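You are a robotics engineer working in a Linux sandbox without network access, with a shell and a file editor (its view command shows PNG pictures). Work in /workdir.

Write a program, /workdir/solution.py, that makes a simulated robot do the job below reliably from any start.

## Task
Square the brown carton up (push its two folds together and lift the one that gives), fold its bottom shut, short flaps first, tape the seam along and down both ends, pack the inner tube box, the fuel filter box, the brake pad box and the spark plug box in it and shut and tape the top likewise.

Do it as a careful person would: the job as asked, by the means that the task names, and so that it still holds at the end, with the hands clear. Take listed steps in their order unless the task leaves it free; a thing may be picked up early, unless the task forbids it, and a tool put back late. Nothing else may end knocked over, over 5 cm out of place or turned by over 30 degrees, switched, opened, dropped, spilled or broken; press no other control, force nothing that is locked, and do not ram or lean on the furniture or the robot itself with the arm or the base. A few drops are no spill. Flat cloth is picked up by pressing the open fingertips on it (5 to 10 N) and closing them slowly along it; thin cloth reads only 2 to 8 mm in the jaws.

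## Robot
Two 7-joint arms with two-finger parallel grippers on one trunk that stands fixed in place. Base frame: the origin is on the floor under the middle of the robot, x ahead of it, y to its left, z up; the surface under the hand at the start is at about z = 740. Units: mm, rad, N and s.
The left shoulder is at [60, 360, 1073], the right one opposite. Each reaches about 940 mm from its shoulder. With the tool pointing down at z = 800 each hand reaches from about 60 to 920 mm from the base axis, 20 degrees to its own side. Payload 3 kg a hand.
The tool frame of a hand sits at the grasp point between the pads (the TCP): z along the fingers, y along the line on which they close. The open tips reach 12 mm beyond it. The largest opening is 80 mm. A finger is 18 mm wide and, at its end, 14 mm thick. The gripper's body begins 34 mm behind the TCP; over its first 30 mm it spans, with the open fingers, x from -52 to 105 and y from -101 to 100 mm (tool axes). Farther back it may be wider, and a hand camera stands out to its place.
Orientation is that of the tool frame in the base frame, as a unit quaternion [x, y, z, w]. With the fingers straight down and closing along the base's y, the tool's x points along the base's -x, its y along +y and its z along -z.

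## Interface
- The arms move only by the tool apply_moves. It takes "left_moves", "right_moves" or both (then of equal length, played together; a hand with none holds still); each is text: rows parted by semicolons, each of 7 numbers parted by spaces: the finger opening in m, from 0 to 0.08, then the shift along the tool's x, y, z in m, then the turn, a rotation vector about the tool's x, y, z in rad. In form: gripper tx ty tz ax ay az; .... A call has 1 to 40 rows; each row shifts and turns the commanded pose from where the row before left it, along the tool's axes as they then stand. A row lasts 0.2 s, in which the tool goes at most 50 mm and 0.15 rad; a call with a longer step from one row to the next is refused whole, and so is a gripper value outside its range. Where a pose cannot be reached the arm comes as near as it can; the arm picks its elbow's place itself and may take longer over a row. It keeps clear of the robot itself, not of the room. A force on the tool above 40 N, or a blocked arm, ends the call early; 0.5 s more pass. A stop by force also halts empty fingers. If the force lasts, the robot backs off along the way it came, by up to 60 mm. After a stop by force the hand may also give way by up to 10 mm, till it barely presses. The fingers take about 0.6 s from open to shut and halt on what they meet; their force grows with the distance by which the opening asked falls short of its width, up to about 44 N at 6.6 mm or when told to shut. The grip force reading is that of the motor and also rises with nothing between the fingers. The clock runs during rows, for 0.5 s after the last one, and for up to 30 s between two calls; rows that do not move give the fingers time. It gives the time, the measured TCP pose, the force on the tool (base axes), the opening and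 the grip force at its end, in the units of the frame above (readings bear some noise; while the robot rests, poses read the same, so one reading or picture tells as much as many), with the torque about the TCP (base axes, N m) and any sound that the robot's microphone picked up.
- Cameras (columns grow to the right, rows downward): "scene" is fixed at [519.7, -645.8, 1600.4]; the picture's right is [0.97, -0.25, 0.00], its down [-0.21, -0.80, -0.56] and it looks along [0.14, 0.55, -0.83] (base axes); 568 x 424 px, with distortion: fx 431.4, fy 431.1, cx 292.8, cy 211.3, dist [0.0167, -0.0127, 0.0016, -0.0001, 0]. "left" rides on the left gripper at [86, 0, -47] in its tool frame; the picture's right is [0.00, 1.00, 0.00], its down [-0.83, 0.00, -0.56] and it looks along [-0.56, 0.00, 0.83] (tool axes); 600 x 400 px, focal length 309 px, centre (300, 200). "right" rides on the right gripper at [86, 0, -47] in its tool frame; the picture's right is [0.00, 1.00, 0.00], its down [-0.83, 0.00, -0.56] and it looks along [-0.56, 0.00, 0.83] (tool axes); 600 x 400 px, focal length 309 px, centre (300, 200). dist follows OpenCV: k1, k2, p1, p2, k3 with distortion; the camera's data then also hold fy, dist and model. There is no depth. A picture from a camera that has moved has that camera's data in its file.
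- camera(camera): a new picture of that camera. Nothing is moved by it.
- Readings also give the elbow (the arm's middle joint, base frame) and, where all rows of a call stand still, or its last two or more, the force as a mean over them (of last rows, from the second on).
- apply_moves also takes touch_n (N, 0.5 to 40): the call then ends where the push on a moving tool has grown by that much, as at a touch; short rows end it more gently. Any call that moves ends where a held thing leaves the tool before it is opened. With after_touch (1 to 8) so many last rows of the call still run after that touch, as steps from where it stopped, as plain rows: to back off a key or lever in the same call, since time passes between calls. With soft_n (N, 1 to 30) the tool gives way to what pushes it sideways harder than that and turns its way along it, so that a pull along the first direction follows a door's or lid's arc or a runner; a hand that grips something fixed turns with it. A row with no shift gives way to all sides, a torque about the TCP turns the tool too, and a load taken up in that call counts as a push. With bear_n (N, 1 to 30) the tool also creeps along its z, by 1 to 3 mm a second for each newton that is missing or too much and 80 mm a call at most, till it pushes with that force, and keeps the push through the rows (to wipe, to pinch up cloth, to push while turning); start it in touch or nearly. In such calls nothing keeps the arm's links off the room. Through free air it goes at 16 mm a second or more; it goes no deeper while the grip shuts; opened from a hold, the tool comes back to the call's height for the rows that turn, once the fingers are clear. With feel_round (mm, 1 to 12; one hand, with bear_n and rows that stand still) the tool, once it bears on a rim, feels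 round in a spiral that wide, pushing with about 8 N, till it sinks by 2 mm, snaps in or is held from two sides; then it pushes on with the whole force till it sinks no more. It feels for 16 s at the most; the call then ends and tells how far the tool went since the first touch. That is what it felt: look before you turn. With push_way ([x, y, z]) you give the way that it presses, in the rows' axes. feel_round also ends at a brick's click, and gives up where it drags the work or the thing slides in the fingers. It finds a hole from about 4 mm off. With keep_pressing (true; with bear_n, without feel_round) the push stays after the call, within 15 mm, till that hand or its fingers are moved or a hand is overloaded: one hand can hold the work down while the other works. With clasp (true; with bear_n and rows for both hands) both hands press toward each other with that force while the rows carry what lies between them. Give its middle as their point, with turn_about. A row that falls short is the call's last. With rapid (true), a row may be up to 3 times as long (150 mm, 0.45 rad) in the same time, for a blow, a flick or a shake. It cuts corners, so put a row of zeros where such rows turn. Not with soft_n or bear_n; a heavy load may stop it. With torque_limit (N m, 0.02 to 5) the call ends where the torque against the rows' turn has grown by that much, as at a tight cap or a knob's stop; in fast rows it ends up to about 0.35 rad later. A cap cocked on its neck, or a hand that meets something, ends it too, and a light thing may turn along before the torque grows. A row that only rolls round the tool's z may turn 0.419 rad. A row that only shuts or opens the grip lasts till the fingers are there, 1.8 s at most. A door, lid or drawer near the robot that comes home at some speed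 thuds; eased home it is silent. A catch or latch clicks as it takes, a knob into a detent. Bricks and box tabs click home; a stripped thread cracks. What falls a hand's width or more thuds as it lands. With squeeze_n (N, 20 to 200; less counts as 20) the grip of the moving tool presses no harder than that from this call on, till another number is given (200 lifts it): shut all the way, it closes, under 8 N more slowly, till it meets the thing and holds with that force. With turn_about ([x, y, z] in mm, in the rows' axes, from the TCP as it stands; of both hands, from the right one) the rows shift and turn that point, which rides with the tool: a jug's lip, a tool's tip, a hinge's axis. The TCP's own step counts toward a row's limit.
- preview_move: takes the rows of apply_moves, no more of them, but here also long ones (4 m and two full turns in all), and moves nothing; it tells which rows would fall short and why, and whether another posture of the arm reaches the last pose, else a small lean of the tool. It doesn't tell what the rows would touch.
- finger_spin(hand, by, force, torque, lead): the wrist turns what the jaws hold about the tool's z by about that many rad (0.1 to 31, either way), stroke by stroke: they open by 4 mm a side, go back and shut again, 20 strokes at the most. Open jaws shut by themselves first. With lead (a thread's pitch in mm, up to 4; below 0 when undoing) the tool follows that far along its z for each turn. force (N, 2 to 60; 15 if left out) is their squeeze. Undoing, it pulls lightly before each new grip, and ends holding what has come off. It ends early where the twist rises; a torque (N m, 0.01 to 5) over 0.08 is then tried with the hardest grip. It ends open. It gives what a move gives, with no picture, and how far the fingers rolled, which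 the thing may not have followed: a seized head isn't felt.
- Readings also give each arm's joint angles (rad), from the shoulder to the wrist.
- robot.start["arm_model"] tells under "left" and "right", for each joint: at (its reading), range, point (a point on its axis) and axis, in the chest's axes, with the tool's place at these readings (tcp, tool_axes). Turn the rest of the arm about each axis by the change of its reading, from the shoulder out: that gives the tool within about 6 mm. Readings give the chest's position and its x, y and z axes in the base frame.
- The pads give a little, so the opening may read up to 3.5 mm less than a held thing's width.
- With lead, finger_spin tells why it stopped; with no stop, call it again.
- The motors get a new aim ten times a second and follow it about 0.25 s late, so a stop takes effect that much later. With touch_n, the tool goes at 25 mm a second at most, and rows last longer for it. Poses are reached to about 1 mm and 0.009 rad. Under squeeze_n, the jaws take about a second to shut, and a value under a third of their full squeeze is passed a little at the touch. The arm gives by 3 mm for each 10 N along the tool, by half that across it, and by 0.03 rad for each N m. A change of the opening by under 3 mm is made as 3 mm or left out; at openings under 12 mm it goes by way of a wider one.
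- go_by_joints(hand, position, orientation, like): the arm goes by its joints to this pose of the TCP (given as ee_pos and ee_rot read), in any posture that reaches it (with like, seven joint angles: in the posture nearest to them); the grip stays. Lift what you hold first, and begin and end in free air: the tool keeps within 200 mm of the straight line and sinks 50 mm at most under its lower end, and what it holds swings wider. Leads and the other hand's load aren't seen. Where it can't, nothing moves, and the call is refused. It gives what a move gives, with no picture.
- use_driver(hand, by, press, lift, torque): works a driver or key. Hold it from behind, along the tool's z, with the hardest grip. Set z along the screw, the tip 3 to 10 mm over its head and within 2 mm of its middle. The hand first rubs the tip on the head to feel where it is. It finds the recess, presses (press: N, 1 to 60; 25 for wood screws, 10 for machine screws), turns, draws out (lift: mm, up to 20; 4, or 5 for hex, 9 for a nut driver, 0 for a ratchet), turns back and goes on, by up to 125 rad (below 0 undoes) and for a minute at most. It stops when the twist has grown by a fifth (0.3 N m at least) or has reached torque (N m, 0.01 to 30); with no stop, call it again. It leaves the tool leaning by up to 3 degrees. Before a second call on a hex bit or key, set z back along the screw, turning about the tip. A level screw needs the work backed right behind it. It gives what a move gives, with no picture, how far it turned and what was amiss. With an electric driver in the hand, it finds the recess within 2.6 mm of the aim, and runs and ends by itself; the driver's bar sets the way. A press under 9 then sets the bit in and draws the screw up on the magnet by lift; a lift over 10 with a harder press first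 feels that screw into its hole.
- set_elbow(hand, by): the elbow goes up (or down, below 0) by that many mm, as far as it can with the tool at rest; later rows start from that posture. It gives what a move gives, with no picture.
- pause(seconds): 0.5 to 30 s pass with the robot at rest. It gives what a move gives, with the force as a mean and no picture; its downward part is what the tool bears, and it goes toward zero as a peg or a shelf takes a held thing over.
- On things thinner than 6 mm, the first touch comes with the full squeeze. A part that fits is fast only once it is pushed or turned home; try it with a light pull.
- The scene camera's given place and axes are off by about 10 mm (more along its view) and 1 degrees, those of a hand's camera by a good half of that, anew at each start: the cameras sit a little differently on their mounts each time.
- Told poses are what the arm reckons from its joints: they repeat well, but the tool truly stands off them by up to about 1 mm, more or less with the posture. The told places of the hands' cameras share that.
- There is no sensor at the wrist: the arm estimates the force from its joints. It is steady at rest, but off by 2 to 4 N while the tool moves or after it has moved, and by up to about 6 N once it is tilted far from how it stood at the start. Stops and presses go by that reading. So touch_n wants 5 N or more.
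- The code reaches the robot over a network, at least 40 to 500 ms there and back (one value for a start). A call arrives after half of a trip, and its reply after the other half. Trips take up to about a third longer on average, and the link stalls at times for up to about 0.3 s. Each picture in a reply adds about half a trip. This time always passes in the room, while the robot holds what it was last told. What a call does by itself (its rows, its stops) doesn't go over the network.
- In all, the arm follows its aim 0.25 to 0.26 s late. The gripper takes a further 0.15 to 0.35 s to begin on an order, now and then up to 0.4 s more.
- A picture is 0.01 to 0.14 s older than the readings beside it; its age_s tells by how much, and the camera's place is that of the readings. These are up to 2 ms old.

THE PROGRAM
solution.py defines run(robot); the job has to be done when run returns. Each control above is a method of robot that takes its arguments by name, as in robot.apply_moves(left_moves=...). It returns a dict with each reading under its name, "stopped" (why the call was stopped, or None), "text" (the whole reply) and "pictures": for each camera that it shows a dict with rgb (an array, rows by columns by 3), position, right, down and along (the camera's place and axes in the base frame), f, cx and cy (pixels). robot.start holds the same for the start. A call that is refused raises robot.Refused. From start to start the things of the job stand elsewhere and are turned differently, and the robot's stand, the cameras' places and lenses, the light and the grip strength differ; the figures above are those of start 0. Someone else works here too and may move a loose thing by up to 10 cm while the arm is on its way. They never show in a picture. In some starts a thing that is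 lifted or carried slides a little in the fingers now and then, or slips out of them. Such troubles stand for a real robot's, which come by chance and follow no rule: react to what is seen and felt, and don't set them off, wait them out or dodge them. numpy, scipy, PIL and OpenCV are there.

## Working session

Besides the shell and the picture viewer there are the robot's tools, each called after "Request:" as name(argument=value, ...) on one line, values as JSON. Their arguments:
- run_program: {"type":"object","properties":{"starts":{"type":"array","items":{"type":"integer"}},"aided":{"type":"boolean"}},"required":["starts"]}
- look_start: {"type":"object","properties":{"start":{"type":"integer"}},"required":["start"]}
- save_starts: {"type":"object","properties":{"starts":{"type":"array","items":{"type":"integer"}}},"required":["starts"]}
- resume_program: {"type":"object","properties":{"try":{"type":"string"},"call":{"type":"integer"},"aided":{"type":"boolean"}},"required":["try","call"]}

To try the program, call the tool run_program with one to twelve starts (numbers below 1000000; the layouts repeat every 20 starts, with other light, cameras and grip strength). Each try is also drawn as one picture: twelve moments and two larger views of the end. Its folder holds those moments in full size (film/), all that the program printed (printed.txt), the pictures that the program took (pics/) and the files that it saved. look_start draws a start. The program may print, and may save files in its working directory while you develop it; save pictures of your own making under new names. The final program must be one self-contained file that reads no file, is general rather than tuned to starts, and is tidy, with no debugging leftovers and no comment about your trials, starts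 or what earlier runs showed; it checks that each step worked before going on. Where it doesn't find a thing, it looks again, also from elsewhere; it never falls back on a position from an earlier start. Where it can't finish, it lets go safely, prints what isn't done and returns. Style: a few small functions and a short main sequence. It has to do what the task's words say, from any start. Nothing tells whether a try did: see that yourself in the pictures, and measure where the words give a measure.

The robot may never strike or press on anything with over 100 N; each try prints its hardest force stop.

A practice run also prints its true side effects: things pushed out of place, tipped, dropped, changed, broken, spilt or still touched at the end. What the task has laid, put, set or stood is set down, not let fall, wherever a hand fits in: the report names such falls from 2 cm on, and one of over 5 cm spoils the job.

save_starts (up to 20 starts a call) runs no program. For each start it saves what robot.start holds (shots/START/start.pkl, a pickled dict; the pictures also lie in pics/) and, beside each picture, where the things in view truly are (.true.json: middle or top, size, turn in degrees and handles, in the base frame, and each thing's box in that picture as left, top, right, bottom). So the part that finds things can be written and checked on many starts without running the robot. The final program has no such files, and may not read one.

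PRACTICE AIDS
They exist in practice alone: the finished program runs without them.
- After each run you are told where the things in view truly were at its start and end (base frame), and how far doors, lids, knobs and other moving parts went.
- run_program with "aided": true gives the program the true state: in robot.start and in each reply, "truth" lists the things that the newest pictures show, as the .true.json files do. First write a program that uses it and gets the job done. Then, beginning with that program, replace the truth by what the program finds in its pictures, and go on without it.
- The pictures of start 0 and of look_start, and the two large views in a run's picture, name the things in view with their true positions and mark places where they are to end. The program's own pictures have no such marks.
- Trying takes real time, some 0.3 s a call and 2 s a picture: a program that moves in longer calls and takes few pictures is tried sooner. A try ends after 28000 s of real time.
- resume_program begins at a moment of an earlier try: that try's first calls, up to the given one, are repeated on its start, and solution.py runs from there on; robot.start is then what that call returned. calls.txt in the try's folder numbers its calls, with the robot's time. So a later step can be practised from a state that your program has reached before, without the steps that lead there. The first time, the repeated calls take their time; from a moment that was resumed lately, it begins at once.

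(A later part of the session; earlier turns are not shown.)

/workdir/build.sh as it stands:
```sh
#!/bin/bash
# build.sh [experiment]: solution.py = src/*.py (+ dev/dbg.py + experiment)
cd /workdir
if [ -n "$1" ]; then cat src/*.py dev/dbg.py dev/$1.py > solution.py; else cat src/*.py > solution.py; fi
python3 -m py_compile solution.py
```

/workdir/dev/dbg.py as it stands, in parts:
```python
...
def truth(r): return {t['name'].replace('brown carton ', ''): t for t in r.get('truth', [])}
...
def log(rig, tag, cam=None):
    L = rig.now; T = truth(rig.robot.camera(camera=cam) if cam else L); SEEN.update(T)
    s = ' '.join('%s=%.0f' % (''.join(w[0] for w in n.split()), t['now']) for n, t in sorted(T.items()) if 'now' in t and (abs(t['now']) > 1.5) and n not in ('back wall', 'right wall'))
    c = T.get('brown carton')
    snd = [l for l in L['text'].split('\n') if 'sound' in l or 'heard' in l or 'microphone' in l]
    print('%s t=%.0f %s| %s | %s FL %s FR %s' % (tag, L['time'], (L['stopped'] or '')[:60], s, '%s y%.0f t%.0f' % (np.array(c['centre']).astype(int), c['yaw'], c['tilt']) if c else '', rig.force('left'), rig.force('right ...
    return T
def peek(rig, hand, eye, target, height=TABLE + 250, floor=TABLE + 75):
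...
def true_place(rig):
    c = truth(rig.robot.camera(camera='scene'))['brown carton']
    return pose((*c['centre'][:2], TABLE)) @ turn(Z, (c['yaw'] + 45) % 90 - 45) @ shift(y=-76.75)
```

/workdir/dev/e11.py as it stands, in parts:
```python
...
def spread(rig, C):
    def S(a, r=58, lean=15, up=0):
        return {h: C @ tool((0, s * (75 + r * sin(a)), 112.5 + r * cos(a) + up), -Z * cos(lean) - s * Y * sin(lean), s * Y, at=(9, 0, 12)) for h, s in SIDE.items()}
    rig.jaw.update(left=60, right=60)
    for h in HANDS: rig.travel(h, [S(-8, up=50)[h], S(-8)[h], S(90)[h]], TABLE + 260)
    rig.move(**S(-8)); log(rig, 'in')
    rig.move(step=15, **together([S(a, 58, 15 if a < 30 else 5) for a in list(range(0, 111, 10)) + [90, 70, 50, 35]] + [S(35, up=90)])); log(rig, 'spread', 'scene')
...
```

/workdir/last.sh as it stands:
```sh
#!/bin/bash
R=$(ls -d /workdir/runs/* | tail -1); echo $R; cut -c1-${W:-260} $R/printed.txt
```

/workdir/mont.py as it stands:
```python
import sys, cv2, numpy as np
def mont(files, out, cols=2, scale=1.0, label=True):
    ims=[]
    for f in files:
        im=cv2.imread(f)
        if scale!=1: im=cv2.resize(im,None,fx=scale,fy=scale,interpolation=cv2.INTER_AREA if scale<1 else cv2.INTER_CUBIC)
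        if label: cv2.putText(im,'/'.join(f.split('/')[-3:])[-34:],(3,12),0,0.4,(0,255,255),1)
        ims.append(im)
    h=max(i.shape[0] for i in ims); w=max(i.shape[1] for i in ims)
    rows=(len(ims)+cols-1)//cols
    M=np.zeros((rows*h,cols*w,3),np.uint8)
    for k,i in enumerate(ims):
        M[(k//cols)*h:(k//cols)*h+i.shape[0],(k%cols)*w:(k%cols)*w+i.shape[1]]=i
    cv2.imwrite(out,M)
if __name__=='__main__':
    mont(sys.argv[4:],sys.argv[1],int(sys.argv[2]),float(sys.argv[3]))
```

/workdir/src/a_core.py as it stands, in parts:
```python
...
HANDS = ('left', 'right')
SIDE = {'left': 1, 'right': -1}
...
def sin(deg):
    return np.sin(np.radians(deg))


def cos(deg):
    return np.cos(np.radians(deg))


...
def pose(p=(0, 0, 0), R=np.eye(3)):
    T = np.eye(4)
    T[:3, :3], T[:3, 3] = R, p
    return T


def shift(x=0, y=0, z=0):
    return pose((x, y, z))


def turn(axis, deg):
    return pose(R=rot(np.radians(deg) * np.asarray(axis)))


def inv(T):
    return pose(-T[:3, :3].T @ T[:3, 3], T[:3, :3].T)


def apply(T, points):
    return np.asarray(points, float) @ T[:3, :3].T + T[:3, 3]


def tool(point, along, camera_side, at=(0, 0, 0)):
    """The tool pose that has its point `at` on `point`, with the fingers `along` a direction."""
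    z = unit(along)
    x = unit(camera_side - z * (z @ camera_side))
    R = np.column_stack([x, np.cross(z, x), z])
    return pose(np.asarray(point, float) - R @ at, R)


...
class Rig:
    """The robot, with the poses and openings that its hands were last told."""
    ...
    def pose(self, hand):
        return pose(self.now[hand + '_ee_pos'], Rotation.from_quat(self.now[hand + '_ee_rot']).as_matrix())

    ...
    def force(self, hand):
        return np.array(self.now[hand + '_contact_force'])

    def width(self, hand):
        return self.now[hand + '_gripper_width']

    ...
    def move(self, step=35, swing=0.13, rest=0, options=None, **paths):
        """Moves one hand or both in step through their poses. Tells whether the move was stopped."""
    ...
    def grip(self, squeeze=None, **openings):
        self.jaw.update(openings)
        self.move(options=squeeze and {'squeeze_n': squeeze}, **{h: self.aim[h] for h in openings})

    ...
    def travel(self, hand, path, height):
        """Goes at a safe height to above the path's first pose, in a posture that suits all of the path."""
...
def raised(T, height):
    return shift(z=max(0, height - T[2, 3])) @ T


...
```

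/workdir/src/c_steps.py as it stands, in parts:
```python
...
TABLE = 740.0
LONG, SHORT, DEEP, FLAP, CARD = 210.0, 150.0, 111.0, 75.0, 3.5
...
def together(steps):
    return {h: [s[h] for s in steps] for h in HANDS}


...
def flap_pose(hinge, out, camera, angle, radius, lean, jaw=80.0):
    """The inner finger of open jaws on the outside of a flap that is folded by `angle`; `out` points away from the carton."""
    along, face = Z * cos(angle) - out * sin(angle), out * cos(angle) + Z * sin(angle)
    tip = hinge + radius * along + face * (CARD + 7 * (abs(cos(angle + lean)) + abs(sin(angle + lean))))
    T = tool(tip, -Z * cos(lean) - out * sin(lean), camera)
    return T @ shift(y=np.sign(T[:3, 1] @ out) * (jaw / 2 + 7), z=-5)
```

View /workdir/v/a.png

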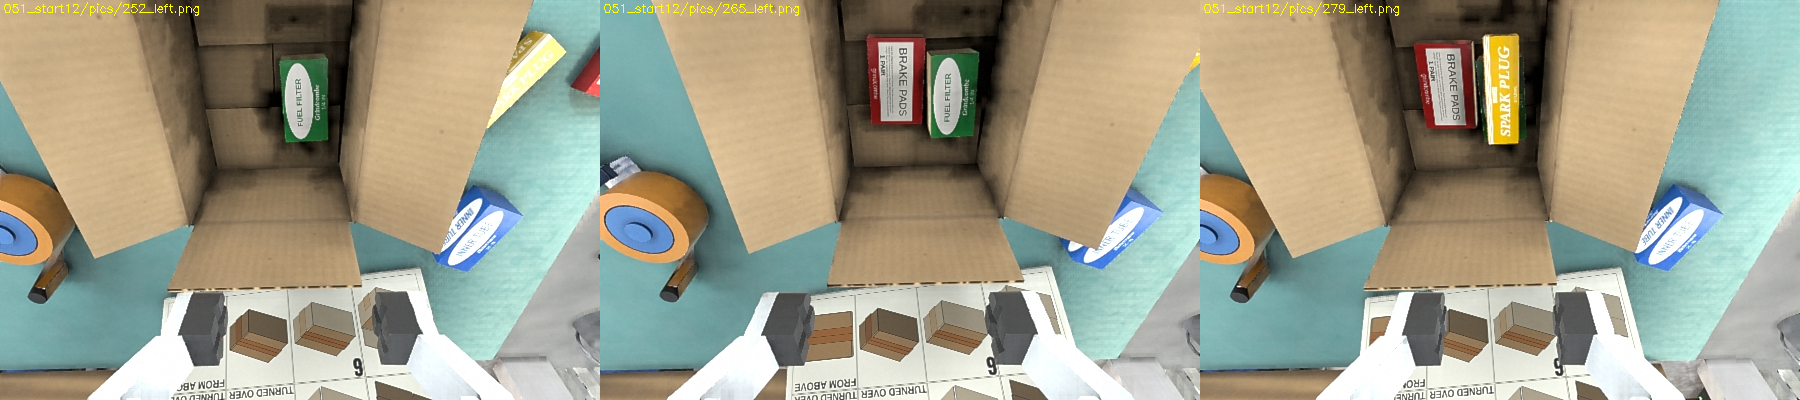

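```bash
cd /workdir
tail -2 runs/051_start12/calls.txt; cat > dev/e13.py <<'EOF'
def long_pose(F, s, angle, r, lean, x=0):
    out = s * Y
    along, face = Z * cos(angle) - out * sin(angle), out * cos(angle) + Z * sin(angle)
    return F @ tool(x * X + 75 * out + r * along + CARD * face, -Z * cos(lean) - out * sin(lean), out, at=(-9, 0, 12))
def run(robot):
    rig = Rig(robot)
    F = true_place(rig) @ shift(z=112.5)
    def S(angle, r, lean=15, up=0):
        return {h: F @ shift(z=up) @ flap_pose(np.array([-s * 105, 0, -3.5]), -s * X, s * (Y * cos(15) - X * sin(15)), angle, r, lean) for h, s in SIDE.items()}
    rig.jaw.update(left=80, right=80)
    arc = [S(*a) for a in ((-15, 58), (0, 58), (20, 56), (40, 52), (60, 48), (90, 42), (112, 42, 12))]
    for h in HANDS: rig.travel(h, [S(-15, 58, up=60)[h]] + [a[h] for a in arc], TABLE + 280)
    rig.move(**arc[0]); log(rig, 'beside')
    rig.move(step=12, **together(arc[1:])); log(rig, 'fold')
    rig.move(step=15, **together([S(90, 42), S(55, 48), S(45, 50, up=40)])); log(rig, 'back', 'scene')
    def hold(z): return F @ tool((0, 45, z), -Z, Y, at=(0, 0, 12))
    R = [long_pose(F, -1, *a, x=35) for a in ((-70, 90, 30), (-74, 64, 30), (-56, 58, 30), (-35, 58, 25), (-15, 58, 20), (0, 58, 20), (20, 56, 20), (40, 52, 25), (60, 48, 30), (75, 46, 30), (92, 46, 30))]
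    rig.jaw.update(right=40)
    rig.travel('right', R, TABLE + 240)
    rig.move(left=[raised(rig.aim['left'], TABLE + 210), hold(80)])
    for z in (45, 25, 10, 3, 0, -2):
        rig.move(step=12, left=hold(z)); log(rig, 'hold %d' % z)
    for k, T in enumerate(R):
        rig.move(step=15, right=T); log(rig, 'right %d' % k)
    rig.move(left=[hold(60), shift(y=100) @ hold(100)]); log(rig, 'left off', 'scene')
    L = [long_pose(F, 1, *a, x=-10) for a in ((-70, 90, 30), (-74, 64, 30), (-56, 58, 30), (-35, 58, 25), (-15, 58, 20), (0, 58, 20), (20, 56, 20), (40, 52, 25), (60, 48, 30), (75, 46, 30), (92, 46, 30), (60, 48, 30), (30, 56, 25))]
    rig.jaw.update(left=40)
    rig.travel('left', L, TABLE + 240)
    for k, T in enumerate(L):
        rig.move(step=15, left=T); log(rig, 'left %d' % k)
    def both(z, lean=25): return F @ shift(-80, 0, 3.5 + z) @ turn(Y, -lean) @ tool((0, 0, 0), -Z, -X, at=(9, 0, 12))
    rig.jaw.update(left=80)
    rig.move(left=shift(y=40, z=80) @ rig.aim['left'])
    rig.move(left=[shift(-40, 90, 0) @ both(110), both(80)])
    for z in (45, 20, 5, 0, -5, -10):
        rig.move(step=12, left=both(z)); log(rig, 'both %d' % z)
    rig.move(right=shift(y=-60, z=80) @ rig.aim['right']); log(rig, 'right off', 'scene')
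EOF
./build.sh e13
```

```text
235 407.4 s apply_moves
236 407.5 s camera
```

Request:
resume_program(try="051_start12", call=236, aided=true)

```text
start 12: the program ran to its end; ended at 474 s after 52 calls; force stops 2, the hardest at 81 N; side effects: pc carton back top is still touched; pc carton front top is still touched; pc brake pad box was dropped, not set down; fuel filter box was let fall 2 cm into its place; brake pad box was let fall 6 cm into its place; picture: runs/052_start12/film.png
truly, at the start (base frame, mm): brown carton middle [626.0, -163.0, 742.0], turned -88.0 degrees; inner tube box middle [749.0, 35.0, 762.0], turned 157.0 degrees; brown carton inside top [577.0, -165.0, 818.0], turned -88.0 degrees; fuel filter box middle [789.0, 131.0, 760.0], turned 7.0 degrees; brake pad box middle [557.0, 145.0, 751.0], turned -106.0 degrees; spark plug box middle [561.0, 24.0, 753.0], turned 146.0 degrees; brown carton back bottom flap middle [537.0, -316.0, 751.0], turned to 0.0 degrees (shut 90.0, open 0.0); brown carton right bottom flap middle [542.0, -346.0, 744.0], turned to -0.0 degrees (shut 90.0, open 0.0); brown carton back wall middle [631.0, -313.0, 751.0], turned to 178.0 degrees (shut 90.0, open 0.0); brown carton right wall middle [632.0, -344.0, 744.0], turned to 2.0 degrees (shut 90.0, open 0.0); brown carton front bottom flap middle [532.0, -167.0, 742.0], turned to 0.0 degrees (shut 90.0, open 0.0); brown carton back top flap middle [725.0, -310.0, 751.0], turned to 0.0 degrees (shut 90.0, open 0.0); brown carton right top flap middle [722.0, -340.0, 744.0], turned to -0.0 degrees (shut 90.0, open 0.0); brown carton left bottom flap middle [535.0, -136.0, 748.0], turned to 0.0 degrees (shut 90.0, open 0.0); brown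 carton left wall middle [625.0, -133.0, 748.0], turned to 2.0 degrees (shut 90.0, open 0.0); blue tape gun middle [673.0, -565.0, 769.0], turned 20.0 degrees
truly, at the end (base frame, mm): brown carton middle [535.0, -138.0, 797.0], turned 1.0 degrees; inner tube box middle [749.0, 35.0, 762.0], turned 157.0 degrees; brown carton inside top [536.0, -215.0, 748.0], turned 1.0 degrees; fuel filter box middle [552.0, -182.0, 766.0], turned -175.0 degrees; brake pad box middle [544.0, -236.0, 758.0], turned 1.0 degrees; spark plug box middle [537.0, -182.0, 798.0], turned -178.0 degrees; brown carton left top flap middle [469.0, -215.0, 849.0], turned to 90.0 degrees (shut 90.0, open 0.0); brown carton front top flap middle [535.0, -176.0, 853.0], turned to 90.3 degrees (shut 90.0, open 0.0); brown carton back top flap middle [541.0, -254.0, 853.0], turned to 90.3 degrees (shut 90.0, open 0.0); brown carton left wall middle [431.0, -217.0, 797.0], turned to 88.1 degrees (shut 90.0, open 0.0); brown carton left bottom flap middle [469.0, -215.0, 745.0], turned to 89.8 degrees (shut 90.0, open 0.0); brown carton back wall middle [542.0, -292.0, 797.0], turned to 91.9 degrees (shut 90.0, open 0.0); brown carton right top flap middle [607.0, -215.0, 849.0], turned to 90.0 degrees (shut 90.0, open 0.0); brown carton front bottom flap middle [535.0, -176.0, 742.0], turned to 90.1 degrees (shut 90.0, open 0.0); brown carton back bottom flap middle [541.0, -254.0, 742.0], turned to 90.1 degrees (shut 90.0, open 0.0); brown carton right bottom flap middle [607.0, -215.0, 745.0], turned to 89.8 degrees (shut 90.0, open 0.0)
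truly, parts that move: brown carton back bottom flap turns from 90 (shut) to 0 (open) degrees: 0 at the start, 0 to 90.3 on the way, 90.1 at the end; brown carton right bottom flap turns from 90 (shut) to 0 (open) degrees: -0 at the start, -0 to 90 on the way, 89.8 at the end; brown carton back wall turns from 90 (shut) to 0 (open) degrees: 178 at the start, 91.8 to 178 on the way, 91.9 at the end; brown carton right wall turns from 90 (shut) to 0 (open) degrees: 2 at the start, 2 to 88.2 on the way, 88.1 at the end; brown carton front bottom flap turns from 90 (shut) to 0 (open) degrees: 0 at the start, 0 to 90.3 on the way, 90.1 at the end; brown carton back top flap turns from 90 (shut) to 0 (open) degrees: 0 at the start, -86 to 90.3 on the way, 90.3 at the end; brown carton right top flap turns from 90 (shut) to 0 (open) degrees: -0 at the start, -0 to 107.4 on the way, 90 at the end; brown carton left bottom flap turns from 90 (shut) to 0 (open) degrees: 0 at the start, 0 to 90 on the way, 89.8 at the end
90 btf=87 fbf=90 ftf=-49 ltf=89 lw=88 rbf=90 rtf=90 | [ 535 -138  797] y1 t90 FL [ 0.8  1.1 -0.2] FR [-1.7 -0.1  7.1]
left 3 t=453 | bbf=90 btf=87 fbf=90 ftf=-32 ltf=89 lw=88 rbf=90 rtf=90 | [ 535 -138  797] y1 t90 FL [ 0.   0.1 -2.9] FR [-1.4  0.2  7.1]
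left 4 t=454 | bbf=90 btf=87 fbf=90 ftf=-15 ltf=89 lw=88 rbf=90 rtf=90 | [ 535 -138  797] y1 t90 FL [ 0.1  1.9 -1.1] FR [-1.2  0.   7.1]
left 5 t=455 | bbf=90 btf=87 fbf=90 ltf=89 lw=88 rbf=90 rtf=90 | [ 535 -138  797] y1 t90 FL [ 1.4  1.3 -0.7] FR [-2.4 -1.1  6.5]
left 6 t=456 | bbf=90 btf=87 fbf=90 ftf=20 ltf=89 lw=88 rbf=90 rtf=90 | [ 535 -138  797] y1 t90 FL [ 0.3  0.3 -0.6] FR [-1.6  0.2  7.3]
left 7 t=457 | bbf=90 btf=87 fbf=90 ftf=38 ltf=89 lw=88 rbf=90 rtf=90 | [ 535 -138  797] y1 t90 FL [-0.7  0.4  3.6] FR [-2.  -0.8  7.2]
left 8 t=458 | bbf=90 btf=87 fbf=90 ftf=56 ltf=89 lw=88 rbf=90 rtf=90 | [ 535 -138  797] y1 t90 FL [ 0.9 -1.4  4.1] FR [-1.3 -0.7  6.8]
left 9 t=459 | bbf=90 btf=87 fbf=90 ftf=72 ltf=89 lw=88 rbf=90 rtf=90 | [ 535 -138  797] y1 t90 FL [ 2.3 -3.4  7.5] FR [-1.3 -0.3  7.1]
left 10 t=460 stopped in row 1 (left hand): the force on the tool passed i| bbf=90 btf=84 fbf=90 ftf=86 ltf=90 lw=88 rbf=90 rtf=90 | [ 535 -138  797] y1 t90 FL [-0.2  1.2  5.3] FR [ 0.2 -0.2  5.9]
left 11 t=461 | bbf=90 btf=83 fbf=90 ftf=62 ltf=89 lw=88 rbf=90 rtf=90 | [ 535 -138  797] y1 t90 FL [ 1.1 -0.8  3. ] FR [-0.5 -0.3  7. ]
left 12 t=462 | bbf=90 btf=83 fbf=90 ftf=34 ltf=89 lw=88 rbf=90 rtf=90 | [ 535 -138  797] y1 t90 FL [ 0.6 -1.2 -1.2] FR [-0.4  0.7  6.2]
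both 45 t=468 | bbf=90 btf=84 fbf=90 ftf=38 ltf=89 lw=88 rbf=90 rtf=90 | [ 535 -138  797] y1 t90 FL [ 0.  -0.3  1.5] FR [ 0.3 -0.4  5.9]
both 20 t=470 | bbf=90 btf=84 ftf=60 lbf=90 ltf=89 lw=88 rbf=90 rtf=90 | [ 535 -138  797] y1 t90 FL [-0.4 -1.1  4.5] FR [ 0.4 -0.9  5.9]
both 5 t=470 | bbf=90 btf=84 ftf=80 lbf=90 ltf=89 lw=88 rbf=90 rtf=90 | [ 535 -138  797] y1 t90 FL [-0.4 -2.   7.2] FR [ 0.6 -0.7  5.6]
both 0 t=471 | bbf=90 btf=85 ftf=84 lbf=90 ltf=90 lw=88 rbf=90 rtf=90 | [ 535 -138  797] y1 t90 FL [-2.3 -1.3 11. ] FR [0.8 0.1 3.9]
both -5 t=472 | bbf=90 btf=89 ftf=89 lbf=90 ltf=90 lw=88 rbf=90 rtf=90 | [ 535 -138  797] y1 t90 FL [-2.2 -1.6 14.9] FR [-1.1  0.2  2.3]
both -10 t=473 | bbf=90 btf=90 ftf=90 lbf=90 ltf=90 lw=88 rbf=90 rtf=90 | [ 535 -138  797] y1 t90 FL [-2.6  1.  21.3] FR [-1.1  0.2  2.4]
right off t=474 | bbf=90 btf=90 fbf=90 ftf=90 lbf=90 ltf=90 lw=88 rbf=90 rtf=90 | [ 535 -138  797] y1 t90 FL [-2.5  0.8 21.2] FR [-0.8  2.   1.2]
```

```bash
cd /workdir; ./last.sh | sed 's/bbf=90 //; s/fbf=90 //; s/lbf=90 //; s/rbf=90 //' | head -45
```

```text
/workdir/runs/052_start12
      travel left ease 0.52 best -9.00 None
      travel right ease 0.65 best -9.00 None
beside t=418 | btf=-56 ftf=-55 lw=88 | [ 551 -138  797] y-2 t90 FL [-2.  -0.7  1.4] FR [ 0.3 -1.   0.6]
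fold t=422 | btf=-56 ltf=105 lw=88 rtf=107 | [ 544 -139  797] y0 t90 FL [-1.3 -2.3  6.3] FR [ 1.1 -1.3  6.7]
back t=424 | btf=-56 ftf=-55 ltf=52 lw=88 rtf=54 | [ 544 -139  797] y0 t90 FL [-0.6 -0.4  1. ] FR [ 0.6 -1.3  1.8]
      travel right ease 0.71 best -9.00 None
hold 45 t=428 | btf=-56 ftf=-55 ltf=53 lw=88 rtf=54 | [ 544 -139  797] y0 t90 FL [ 0.2 -2.1  1.3] FR [-0.1  0.9  1.8]
hold 25 t=429 | btf=-56 ftf=-55 ltf=68 lw=88 rtf=63 | [ 535 -138  797] y1 t90 FL [ 0.2 -1.8  4.3] FR [0.  0.9 1.8]
hold 10 t=430 | btf=-56 ftf=-55 ltf=80 lw=88 rtf=76 | [ 535 -138  797] y1 t90 FL [-0.6  0.   3.8] FR [-0.1  0.9  1.9]
hold 3 t=431 | btf=-56 ftf=-55 ltf=86 lw=88 rtf=84 | [ 535 -138  797] y1 t90 FL [ 0.2 -0.4  4.6] FR [0.  0.8 1.9]
hold 0 t=432 | btf=-56 ftf=-55 ltf=88 lw=88 rtf=87 | [ 535 -138  797] y1 t90 FL [-1.7 -0.2  5. ] FR [0.  0.7 1.9]
hold -2 t=433 | btf=-56 ftf=-55 ltf=89 lw=88 rtf=89 | [ 535 -138  797] y1 t90 FL [-1.9 -0.6  5. ] FR [0.  0.7 1.8]
right 0 t=435 | btf=-56 ftf=-55 ltf=90 lw=88 rtf=89 | [ 535 -138  797] y1 t90 FL [-1.6 -0.6  4.5] FR [-1.   1.3  1.6]
right 1 t=436 | btf=-56 ftf=-55 ltf=89 lw=88 rtf=89 | [ 535 -138  797] y1 t90 FL [-1.3 -1.5  3.9] FR [-0.2  0.5  1.2]
right 2 t=437 | btf=-50 ftf=-55 ltf=89 lw=88 rtf=89 | [ 535 -138  797] y1 t90 FL [-1.2 -1.3  3.8] FR [-0.9  0.3  1. ]
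right 3 t=438 | btf=-34 ftf=-55 ltf=90 lw=88 rtf=90 | [ 535 -138  797] y1 t90 FL [-1.5 -1.7  3.3] FR [ 0.3 -0.7 -0.3]
right 4 t=439 | btf=-18 ftf=-55 ltf=90 lw=88 rtf=90 | [ 535 -138  797] y1 t90 FL [-1.7 -0.9  3.4] FR [ 1.  -1.9  0.1]
right 5 t=440 | btf=-2 ftf=-55 ltf=90 lw=88 rtf=90 | [ 535 -138  797] y1 t90 FL [-1.4 -1.9  3.5] FR [ 0.2 -1.3  1.5]
right 6 t=441 | btf=19 ftf=-55 ltf=90 lw=88 rtf=90 | [ 535 -138  797] y1 t90 FL [-1.3 -2.   4.1] FR [-0.6 -1.9  0.9]
right 7 t=442 | btf=38 ftf=-55 ltf=89 lw=88 rtf=89 | [ 535 -138  797] y1 t90 FL [-1.3 -2.   4. ] FR [-0.9 -0.8  4.2]
right 8 t=443 | btf=57 ftf=-55 ltf=89 lw=88 rtf=89 | [ 535 -138  797] y1 t90 FL [-1.5 -1.6  4.7] FR [-1.9  0.7  5.7]
right 9 t=443 | btf=77 ftf=-55 ltf=89 lw=88 rtf=89 | [ 535 -138  797] y1 t90 FL [-0.8 -2.7  3.6] FR [-1.1  2.7  9.9]
right 10 t=444 stopped in row 1 (right hand): the force on the tool passed | btf=86 ftf=-55 ltf=89 lw=88 rtf=90 | [ 535 -138  797] y1 t90 FL [-1.2 -1.9  2. ] FR [-2.4  0.3  7.6]
left off t=446 | btf=87 ftf=-55 ltf=89 lw=88 rtf=90 | [ 535 -138  797] y1 t90 FL [-1.8 -0.7  0.3] FR [-2.1 -1.   6.9]
      travel left ease 0.81 best -9.00 None
left 0 t=450 | btf=87 ftf=-55 ltf=89 lw=88 rtf=90 | [ 535 -138  797] y1 t90 FL [-1.1 -1.1  1.3] FR [-2.2 -0.5  7.5]
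left 1 t=451 | btf=87 ftf=-55 ltf=89 lw=88 rtf=90 | [ 535 -138  797] y1 t90 FL [-0.1 -1.9 -1.2] FR [-1.8 -0.3  7. ]
left 2 t=452 | btf=87 ftf=-49 ltf=89 lw=88 rtf=90 | [ 535 -138  797] y1 t90 FL [ 0.8  1.1 -0.2] FR [-1.7 -0.1  7.1]
left 3 t=453 | btf=87 ftf=-32 ltf=89 lw=88 rtf=90 | [ 535 -138  797] y1 t90 FL [ 0.   0.1 -2.9] FR [-1.4  0.2  7.1]
left 4 t=454 | btf=87 ftf=-15 ltf=89 lw=88 rtf=90 | [ 535 -138  797] y1 t90 FL [ 0.1  1.9 -1.1] FR [-1.2  0.   7.1]
left 5 t=455 | btf=87 ltf=89 lw=88 rtf=90 | [ 535 -138  797] y1 t90 FL [ 1.4  1.3 -0.7] FR [-2.4 -1.1  6.5]
left 6 t=456 | btf=87 ftf=20 ltf=89 lw=88 rtf=90 | [ 535 -138  797] y1 t90 FL [ 0.3  0.3 -0.6] FR [-1.6  0.2  7.3]
left 7 t=457 | btf=87 ftf=38 ltf=89 lw=88 rtf=90 | [ 535 -138  797] y1 t90 FL [-0.7  0.4  3.6] FR [-2.  -0.8  7.2]
left 8 t=458 | btf=87 ftf=56 ltf=89 lw=88 rtf=90 | [ 535 -138  797] y1 t90 FL [ 0.9 -1.4  4.1] FR [-1.3 -0.7  6.8]
left 9 t=459 | btf=87 ftf=72 ltf=89 lw=88 rtf=90 | [ 535 -138  797] y1 t90 FL [ 2.3 -3.4  7.5] FR [-1.3 -0.3  7.1]
left 10 t=460 stopped in row 1 (left hand): the force on the tool passed i| btf=84 ftf=86 ltf=90 lw=88 rtf=90 | [ 535 -138  797] y1 t90 FL [-0.2  1.2  5.3] FR [ 0.2 -0.2  5.9]
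left 11 t=461 | btf=83 ftf=62 ltf=89 lw=88 rtf=90 | [ 535 -138  797] y1 t90 FL [ 1.1 -0.8  3. ] FR [-0.5 -0.3  7. ]
left 12 t=462 | btf=83 ftf=34 ltf=89 lw=88 rtf=90 | [ 535 -138  797] y1 t90 FL [ 0.6 -1.2 -1.2] FR [-0.4  0.7  6.2]
both 45 t=468 | btf=84 ftf=38 ltf=89 lw=88 rtf=90 | [ 535 -138  797] y1 t90 FL [ 0.  -0.3  1.5] FR [ 0.3 -0.4  5.9]
both 20 t=470 | btf=84 ftf=60 ltf=89 lw=88 rtf=90 | [ 535 -138  797] y1 t90 FL [-0.4 -1.1  4.5] FR [ 0.4 -0.9  5.9]
both 5 t=470 | btf=84 ftf=80 ltf=89 lw=88 rtf=90 | [ 535 -138  797] y1 t90 FL [-0.4 -2.   7.2] FR [ 0.6 -0.7  5.6]
both 0 t=471 | btf=85 ftf=84 ltf=90 lw=88 rtf=90 | [ 535 -138  797] y1 t90 FL [-2.3 -1.3 11. ] FR [0.8 0.1 3.9]
both -5 t=472 | btf=89 ftf=89 ltf=90 lw=88 rtf=90 | [ 535 -138  797] y1 t90 FL [-2.2 -1.6 14.9] FR [-1.1  0.2  2.3]
both -10 t=473 | btf=90 ftf=90 ltf=90 lw=88 rtf=90 | [ 535 -138  797] y1 t90 FL [-2.6  1.  21.3] FR [-1.1  0.2  2.4]
```

```bash
cd /workdir
tail -1 runs/052_start12/calls.txt; cat > dev/e14.py <<'EOF'
HELD = shift(-42, -17, -2) @ tool((0, 0, 0), -Z, -X)
def gun_pose(F, x, z, psi):
    return F @ shift(x, 0, z) @ turn(Y, -psi) @ pose(R=np.column_stack([-Z, X, -Y])) @ shift(-141.5, 48, 0) @ HELD
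def run(robot):
    rig = Rig(robot)
    F = pose((538.3, -215, 852.5)) @ turn(Z, 1)
    def both(z, lean=25): return F @ shift(-80, 0, 3.5 + z) @ turn(Y, -lean) @ tool((0, 0, 0), -Z, -X, at=(9, 0, 12))
    def side(z, x=20): return F @ shift(z=z) @ flap_pose(np.array([x, 75, 0]), Y, -X, 90, 17, 42)
    rig.aim['left'] = shift(z=-5) @ rig.aim['left']; rig.jaw['left'] = 80
    gun = pose((673, -565, 769)) @ turn(Z, 20)
    rig.jaw['right'] = 60
    rig.travel('right', [shift(z=60) @ gun @ HELD, gun @ HELD], TABLE + 280)
    rig.move(right=shift(z=40) @ gun @ HELD); rig.move(step=15, right=gun @ HELD); robot.camera(camera='right')
    rig.grip(200, right=0); print(rig.width('right'), rig.now['right_grasp_force'])
    rig.move(step=15, right=shift(z=80) @ gun @ HELD); log(rig, 'lifted', 'right')
    way = [gun_pose(F, 150, -58, 4), gun_pose(F, 120, 15, 4), gun_pose(F, -120, 15, 2), gun_pose(F, -120, -50, 52), gun_pose(F, -125, -50, 38)]
    rig.travel('right', [shift(y=-100) @ way[0]] + way, TABLE + 300)
    rig.move(right=[shift(y=-100) @ way[0], way[0]]); T = log(rig, 'gun at start', 'right')
    def G(x, z, psi, tag='', step=8, cam=None):
        rig.move(step=step, right=gun_pose(F, x, z, psi)); T = truth(rig.now); g = T.get('blue tape gun'); s = ''
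        if g:
            N = rig.pose('right') @ inv(HELD); h = apply(inv(N), g['handles'][0]) - apply(inv(N), g['centre'])
            tw = np.degrees(np.arctan2(-h[1], -h[0]) - np.arctan2(18.3, 92.9))
            s = 'twist %.1f' % tw
        print(tag, '%d %d %d' % (x, z, psi), s, rig.force('right'), [l for l in rig.now['text'].split('\n') if 'heard' in l], ' '.join('%s=%.0f' % (''.join(w[0] for w in n.split()), t['now']) for n, t in sorted(T.items()) if 'top flap' in n))
    robot.camera(camera='scene')
    for x, z in ((124, -58), (119, -58), (116.5, -58), (116.5, -40), (116.5, -20), (116.5, -4), (116, 4), (112, 9), (105, 11), (80, 11), (50, 11)): G(x, z, 3, 'far')
    rig.move(left=[shift(z=40) @ rig.aim['left'], shift(y=120, z=60) @ rig.aim['left']]); log(rig, 'left off', 'scene')
    rig.move(left=[shift(y=60, z=50) @ side(0), side(15)]); rig.move(step=5, left=side(-8)); log(rig, 'side')
    for x in (0, -50, -92): G(x, 11, 2, 'top', 12)
    G(-102, 14, 2, 'end'); G(-102, 16, 25, 'lean'); G(-104, 15, 52, 'lean')
    for x, z in ((-115, 13), (-123, 7), (-128, 0), (-128, -14), (-123, -16), (-120, -18), (-119, -25), (-119, -40), (-119, -58)): G(x, z, 52, 'round')
    for psi in (46, 40): G(-119, -58, psi, 'cut')
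    for x in (-135, -170): G(x, -58, 40, 'away')
    G(-170, 30, 40, 'up')
    rig.move(left=shift(y=60, z=90) @ rig.aim['left'])
    rig.move(right=shift(y=-200, z=30) @ rig.aim['right']); robot.pause(seconds=3); log(rig, 'free', 'scene')
    peek(rig, 'left', apply(F, (190, 120, 90)), apply(F, (108, 0, -30)), TABLE + 300)
    peek(rig, 'left', apply(F, (-220, 100, 90)), apply(F, (-108, 0, -30)), TABLE + 300)
EOF
./build.sh e14
```

```text
288 474.3 s camera
```

Request:
resume_program(try="052_start12", call=288, aided=true)

```text
start 12: the program ran to its end; ended at 558 s after 56 calls; force stops 2, the hardest at 81 N; side effects: pc gun is still touched; pc brake pad box was dropped, not set down; fuel filter box was let fall 2 cm into its place; brake pad box was let fall 6 cm into its place; picture: runs/053_start12/film.png
truly, at the start (base frame, mm): brown carton middle [626.0, -163.0, 742.0], turned -88.0 degrees; inner tube box middle [749.0, 35.0, 762.0], turned 157.0 degrees; brown carton inside top [577.0, -165.0, 818.0], turned -88.0 degrees; fuel filter box middle [789.0, 131.0, 760.0], turned 7.0 degrees; brake pad box middle [557.0, 145.0, 751.0], turned -106.0 degrees; spark plug box middle [561.0, 24.0, 753.0], turned 146.0 degrees; brown carton back bottom flap middle [537.0, -316.0, 751.0], turned to 0.0 degrees (shut 90.0, open 0.0); brown carton right bottom flap middle [542.0, -346.0, 744.0], turned to -0.0 degrees (shut 90.0, open 0.0); brown carton back wall middle [631.0, -313.0, 751.0], turned to 178.0 degrees (shut 90.0, open 0.0); brown carton right wall middle [632.0, -344.0, 744.0], turned to 2.0 degrees (shut 90.0, open 0.0); brown carton front bottom flap middle [532.0, -167.0, 742.0], turned to 0.0 degrees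 (shut 90.0, open 0.0); brown carton back top flap middle [725.0, -310.0, 751.0], turned to 0.0 degrees (shut 90.0, open 0.0); brown carton right top flap middle [722.0, -340.0, 744.0], turned to -0.0 degrees (shut 90.0, open 0.0); brown carton left bottom flap middle [535.0, -136.0, 748.0], turned to 0.0 degrees (shut 90.0, open 0.0); brown carton left wall middle [625.0, -133.0, 748.0], turned to 2.0 degrees (shut 90.0, open 0.0); blue tape gun middle [673.0, -565.0, 769.0], turned 20.0 degrees
truly, at the end (base frame, mm): brown carton middle [535.0, -134.0, 797.0], turned 2.0 degrees; inner tube box middle [749.0, 35.0, 762.0], turned 157.0 degrees; fuel filter box middle [553.0, -177.0, 766.0], turned -174.0 degrees; blue tape gun middle [297.0, -235.0, 942.0], turned -24.0 degrees; brown carton left top flap middle [471.0, -212.0, 849.0], turned to 90.0 degrees (shut 90.0, open 0.0); brown carton left wall middle [433.0, -214.0, 797.0], turned to 88.2 degrees (shut 90.0, open 0.0); brown carton front top flap middle [536.0, -172.0, 853.0], turned to 90.3 degrees (shut 90.0, open 0.0); brown carton back top flap middle [543.0, -249.0, 853.0], turned to 90.3 degrees (shut 90.0, open 0.0); brown carton back wall middle [544.0, -287.0, 797.0], turned to 91.8 degrees (shut 90.0, open 0.0); brown carton right top flap middle [608.0, -210.0, 849.0], turned to 90.0 degrees (shut 90.0, open 0.0); brown carton front bottom flap middle [536.0, -172.0, 742.0], turned to 90.0 degrees (shut 90.0, open 0.0); brown carton right wall middle [646.0, -208.0, 797.0], turned to 88.2 degrees (shut 90.0, open 0.0)
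truly, parts that move: brown carton back bottom flap turns from 90 (shut) to 0 (open) degrees: 0 at the start, 0 to 90.2 on the way, 90 at the end; brown carton right bottom flap turns from 90 (shut) to 0 (open) degrees: -0 at the start, -0 to 89.9 on the way, 89.7 at the end; brown carton back wall turns from 90 (shut) to 0 (open) degrees: 178 at the start, 91.8 to 178 on the way, 91.8 at the end; brown carton right wall turns from 90 (shut) to 0 (open) degrees: 2 at the start, 2 to 88.2 on the way, 88.2 at the end; brown carton front bottom flap turns from 90 (shut) to 0 (open) degrees: 0 at the start, 0 to 90.2 on the way, 90 at the end; brown carton back top flap turns from 90 (shut) to 0 (open) degrees: 0 at the start, -55.8 to 90.3 on the way, 90.3 at the end; brown carton right top flap turns from 90 (shut) to 0 (open) degrees: -0 at the start, -0 to 107.4 on the way, 90 at the end; brown carton left bottom flap turns from 90 (shut) to 0 (open) degrees: 0 at the start, 0 to 89.9 on the way, 89.7 at the end
rtf=90
far 116 -4 3 twist -0.5 [ 5.8  1.2 -5.9] ['heard: rip'] btf=90 ftf=90 ltf=90 rtf=90
far 116 4 3 twist -0.8 [ 5.3  1.1 -3.6] ['heard: rip'] btf=90 ftf=90 ltf=90 rtf=90
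far 112 9 3 twist -0.5 [ 4.9  0.6 -1.6] [] btf=90 ftf=90 ltf=90 rtf=90
far 105 11 3 twist -0.9 [8.6 1.5 1.5] [] btf=90 ftf=90 ltf=90 rtf=90
far 80 11 3 twist 5.1 [10.7  3.   7. ] [] btf=90 ftf=90 ltf=90 rtf=90
far 50 11 3 twist -0.9 [ 4.3  0.4 11. ] ['heard: rip'] btf=90 ftf=90 ltf=90 rtf=90
left off t=507 | btf=90 fbf=90 ftf=90 lbf=90 ltf=90 lw=88 rtf=90 | [ 535 -138  797] y1 t90 FL [ 0.2 -2.1 -0.7] FR [ 3.4 -0.3 12.1]
side t=511 | btf=90 fbf=90 ftf=90 lbf=90 ltf=90 lw=88 rbf=90 rtf=90 | [ 535 -138  797] y1 t90 FL [-2.9  2.5 22.3] FR [ 1.9  2.2 10.6]
top 0 11 2 twist -1.4 [ 3.8  1.6 10.9] ['heard: rip'] btf=90 ftf=90 ltf=90 rtf=90
top -50 11 2 twist -1.1 [ 2.9  0.5 13.2] ['heard: rip'] btf=90 ftf=90 ltf=90 rtf=90
top -92 11 2 twist -1.3 [ 4.4  2.2 14.1] ['heard: rip'] btf=90 ftf=90 ltf=90 rtf=90
end -102 14 2 twist -1.2 [1.9 3.  1.8] [] btf=90 ftf=90 ltf=90 rtf=90
lean -102 16 25 twist -2.1 [-0.4  0.8  1.3] [] btf=90 ftf=90 ltf=90 rtf=90
lean -104 15 52 twist -3.0 [-4.5  2.9  2.8] [] btf=90 ftf=90 ltf=90 rtf=90
round -115 13 52 twist -2.3 [ 1.5  2.4 -4.6] [] btf=90 ftf=90 ltf=90 rtf=90
round -123 7 52 twist -2.2 [ 2.3  1.5 -2.9] [] btf=90 ftf=90 ltf=90 rtf=90
round -128 0 52 twist -2.3 [ 1.1  2.6 -3.6] [] btf=90 ftf=90 ltf=90 rtf=90
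round -128 -14 52 twist -2.3 [ 1.5  3.  -2.7] [] btf=90 ftf=90 ltf=90 rtf=90
round -123 -16 52 twist -2.3 [ 0.4  1.7 -3.4] [] btf=90 ftf=90 ltf=90 rtf=90
round -120 -18 52 twist -1.8 [ 0.   2.5 -3.3] [] btf=90 ftf=90 ltf=90 rtf=90
round -119 -25 52 twist -2.3 [ 1.4  1.  -3.2] [] btf=90 ftf=90 ltf=90 rtf=90
round -119 -40 52 twist -2.1 [ 2.6  1.4 -2.7] [] btf=90 ftf=90 ltf=90 rtf=90
round -119 -58 52 twist -2.3 [ 1.3  0.9 -3.4] [] btf=90 ftf=90 ltf=90 rtf=90
cut -119 -58 46 twist -2.1 [ 1.5  0.7 -3. ] [] btf=90 ftf=90 ltf=90 rtf=90
cut -119 -58 40 twist -1.8 [ 1.   0.6 -4.3] ['heard: snap'] btf=90 ftf=90 ltf=90 rtf=90
away -135 -58 40 twist -2.2 [ 2.   1.4 -3.4] [] btf=90 ftf=90 ltf=90 rtf=90
away -170 -58 40 twist -1.9 [ 2.6  0.6 -4.3] [] btf=90 ftf=90 ltf=90 rtf=90
up -170 30 40 twist -1.6 [ 2.2  2.3 -4.3] [] btf=90 ftf=90 ltf=90 rtf=90
free t=541 | btf=90 fbf=90 ftf=90 lbf=90 ltf=90 lw=88 rbf=90 rtf=90 | [ 535 -134  797] y2 t90 FL [-1.8 -0.7 -1.7] FR [ 1.4  0.8 -3.8]
      travel left ease 0.42 best -9.00 None
      travel left ease 0.44 best -9.00 None
```

```bash
cd /workdir; ./last.sh | head -16; R=$(ls -d runs/* | tail -1); python3 mont.py v/a.png 3 1 $R/pics/*.png
```

```text
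/workdir/runs/053_start12
      travel right ease 0.75 best -9.00 None
22.0 42.9
lifted t=485 | bbf=90 btf=90 fbf=90 ftf=90 lbf=90 ltf=90 lw=88 rtf=90 | [ 535 -138  797] y1 t90 FL [-2.2  1.  21.4] FR [-0.3 -0.6 -3.7]
      travel right ease 0.07 best 0.07 [-0.8  0.8  0.7  1.6  1.1  1.5  0.9]
gun at start t=493 | bbf=90 btf=90 fbf=90 ftf=90 lbf=90 ltf=90 lw=88 rtf=90 | [ 535 -138  797] y1 t90 FL [-0.8  0.7 23. ] FR [ 1.7  2.2 -4.4]
far 124 -58 3 twist -1.1 [ 2.5  1.8 -3. ] [] btf=90 ftf=90 ltf=90 rtf=90
far 119 -58 3 twist -1.2 [ 5.   2.1 -4.1] ['heard: rip'] btf=90 ftf=90 ltf=90 rtf=90
far 116 -58 3 twist -0.8 [ 6.3  1.9 -2.9] [] btf=90 ftf=90 ltf=90 rtf=90
far 116 -40 3 twist -0.8 [ 5.8  1.3 -3.6] ['heard: snap, rip'] btf=90 ftf=90 ltf=90 rtf=90
far 116 -20 3 twist -0.5 [ 7.4  1.  -4.3] ['heard: rip'] btf=90 ftf=90 ltf=90 rtf=90
far 116 -4 3 twist -0.5 [ 5.8  1.2 -5.9] ['heard: rip'] btf=90 ftf=90 ltf=90 rtf=90
far 116 4 3 twist -0.8 [ 5.3  1.1 -3.6] ['heard: rip'] btf=90 ftf=90 ltf=90 rtf=90
far 112 9 3 twist -0.5 [ 4.9  0.6 -1.6] [] btf=90 ftf=90 ltf=90 rtf=90
far 105 11 3 twist -0.9 [8.6 1.5 1.5] [] btf=90 ftf=90 ltf=90 rtf=90
far 80 11 3 twist 5.1 [10.7  3.   7. ] [] btf=90 ftf=90 ltf=90 rtf=90
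```

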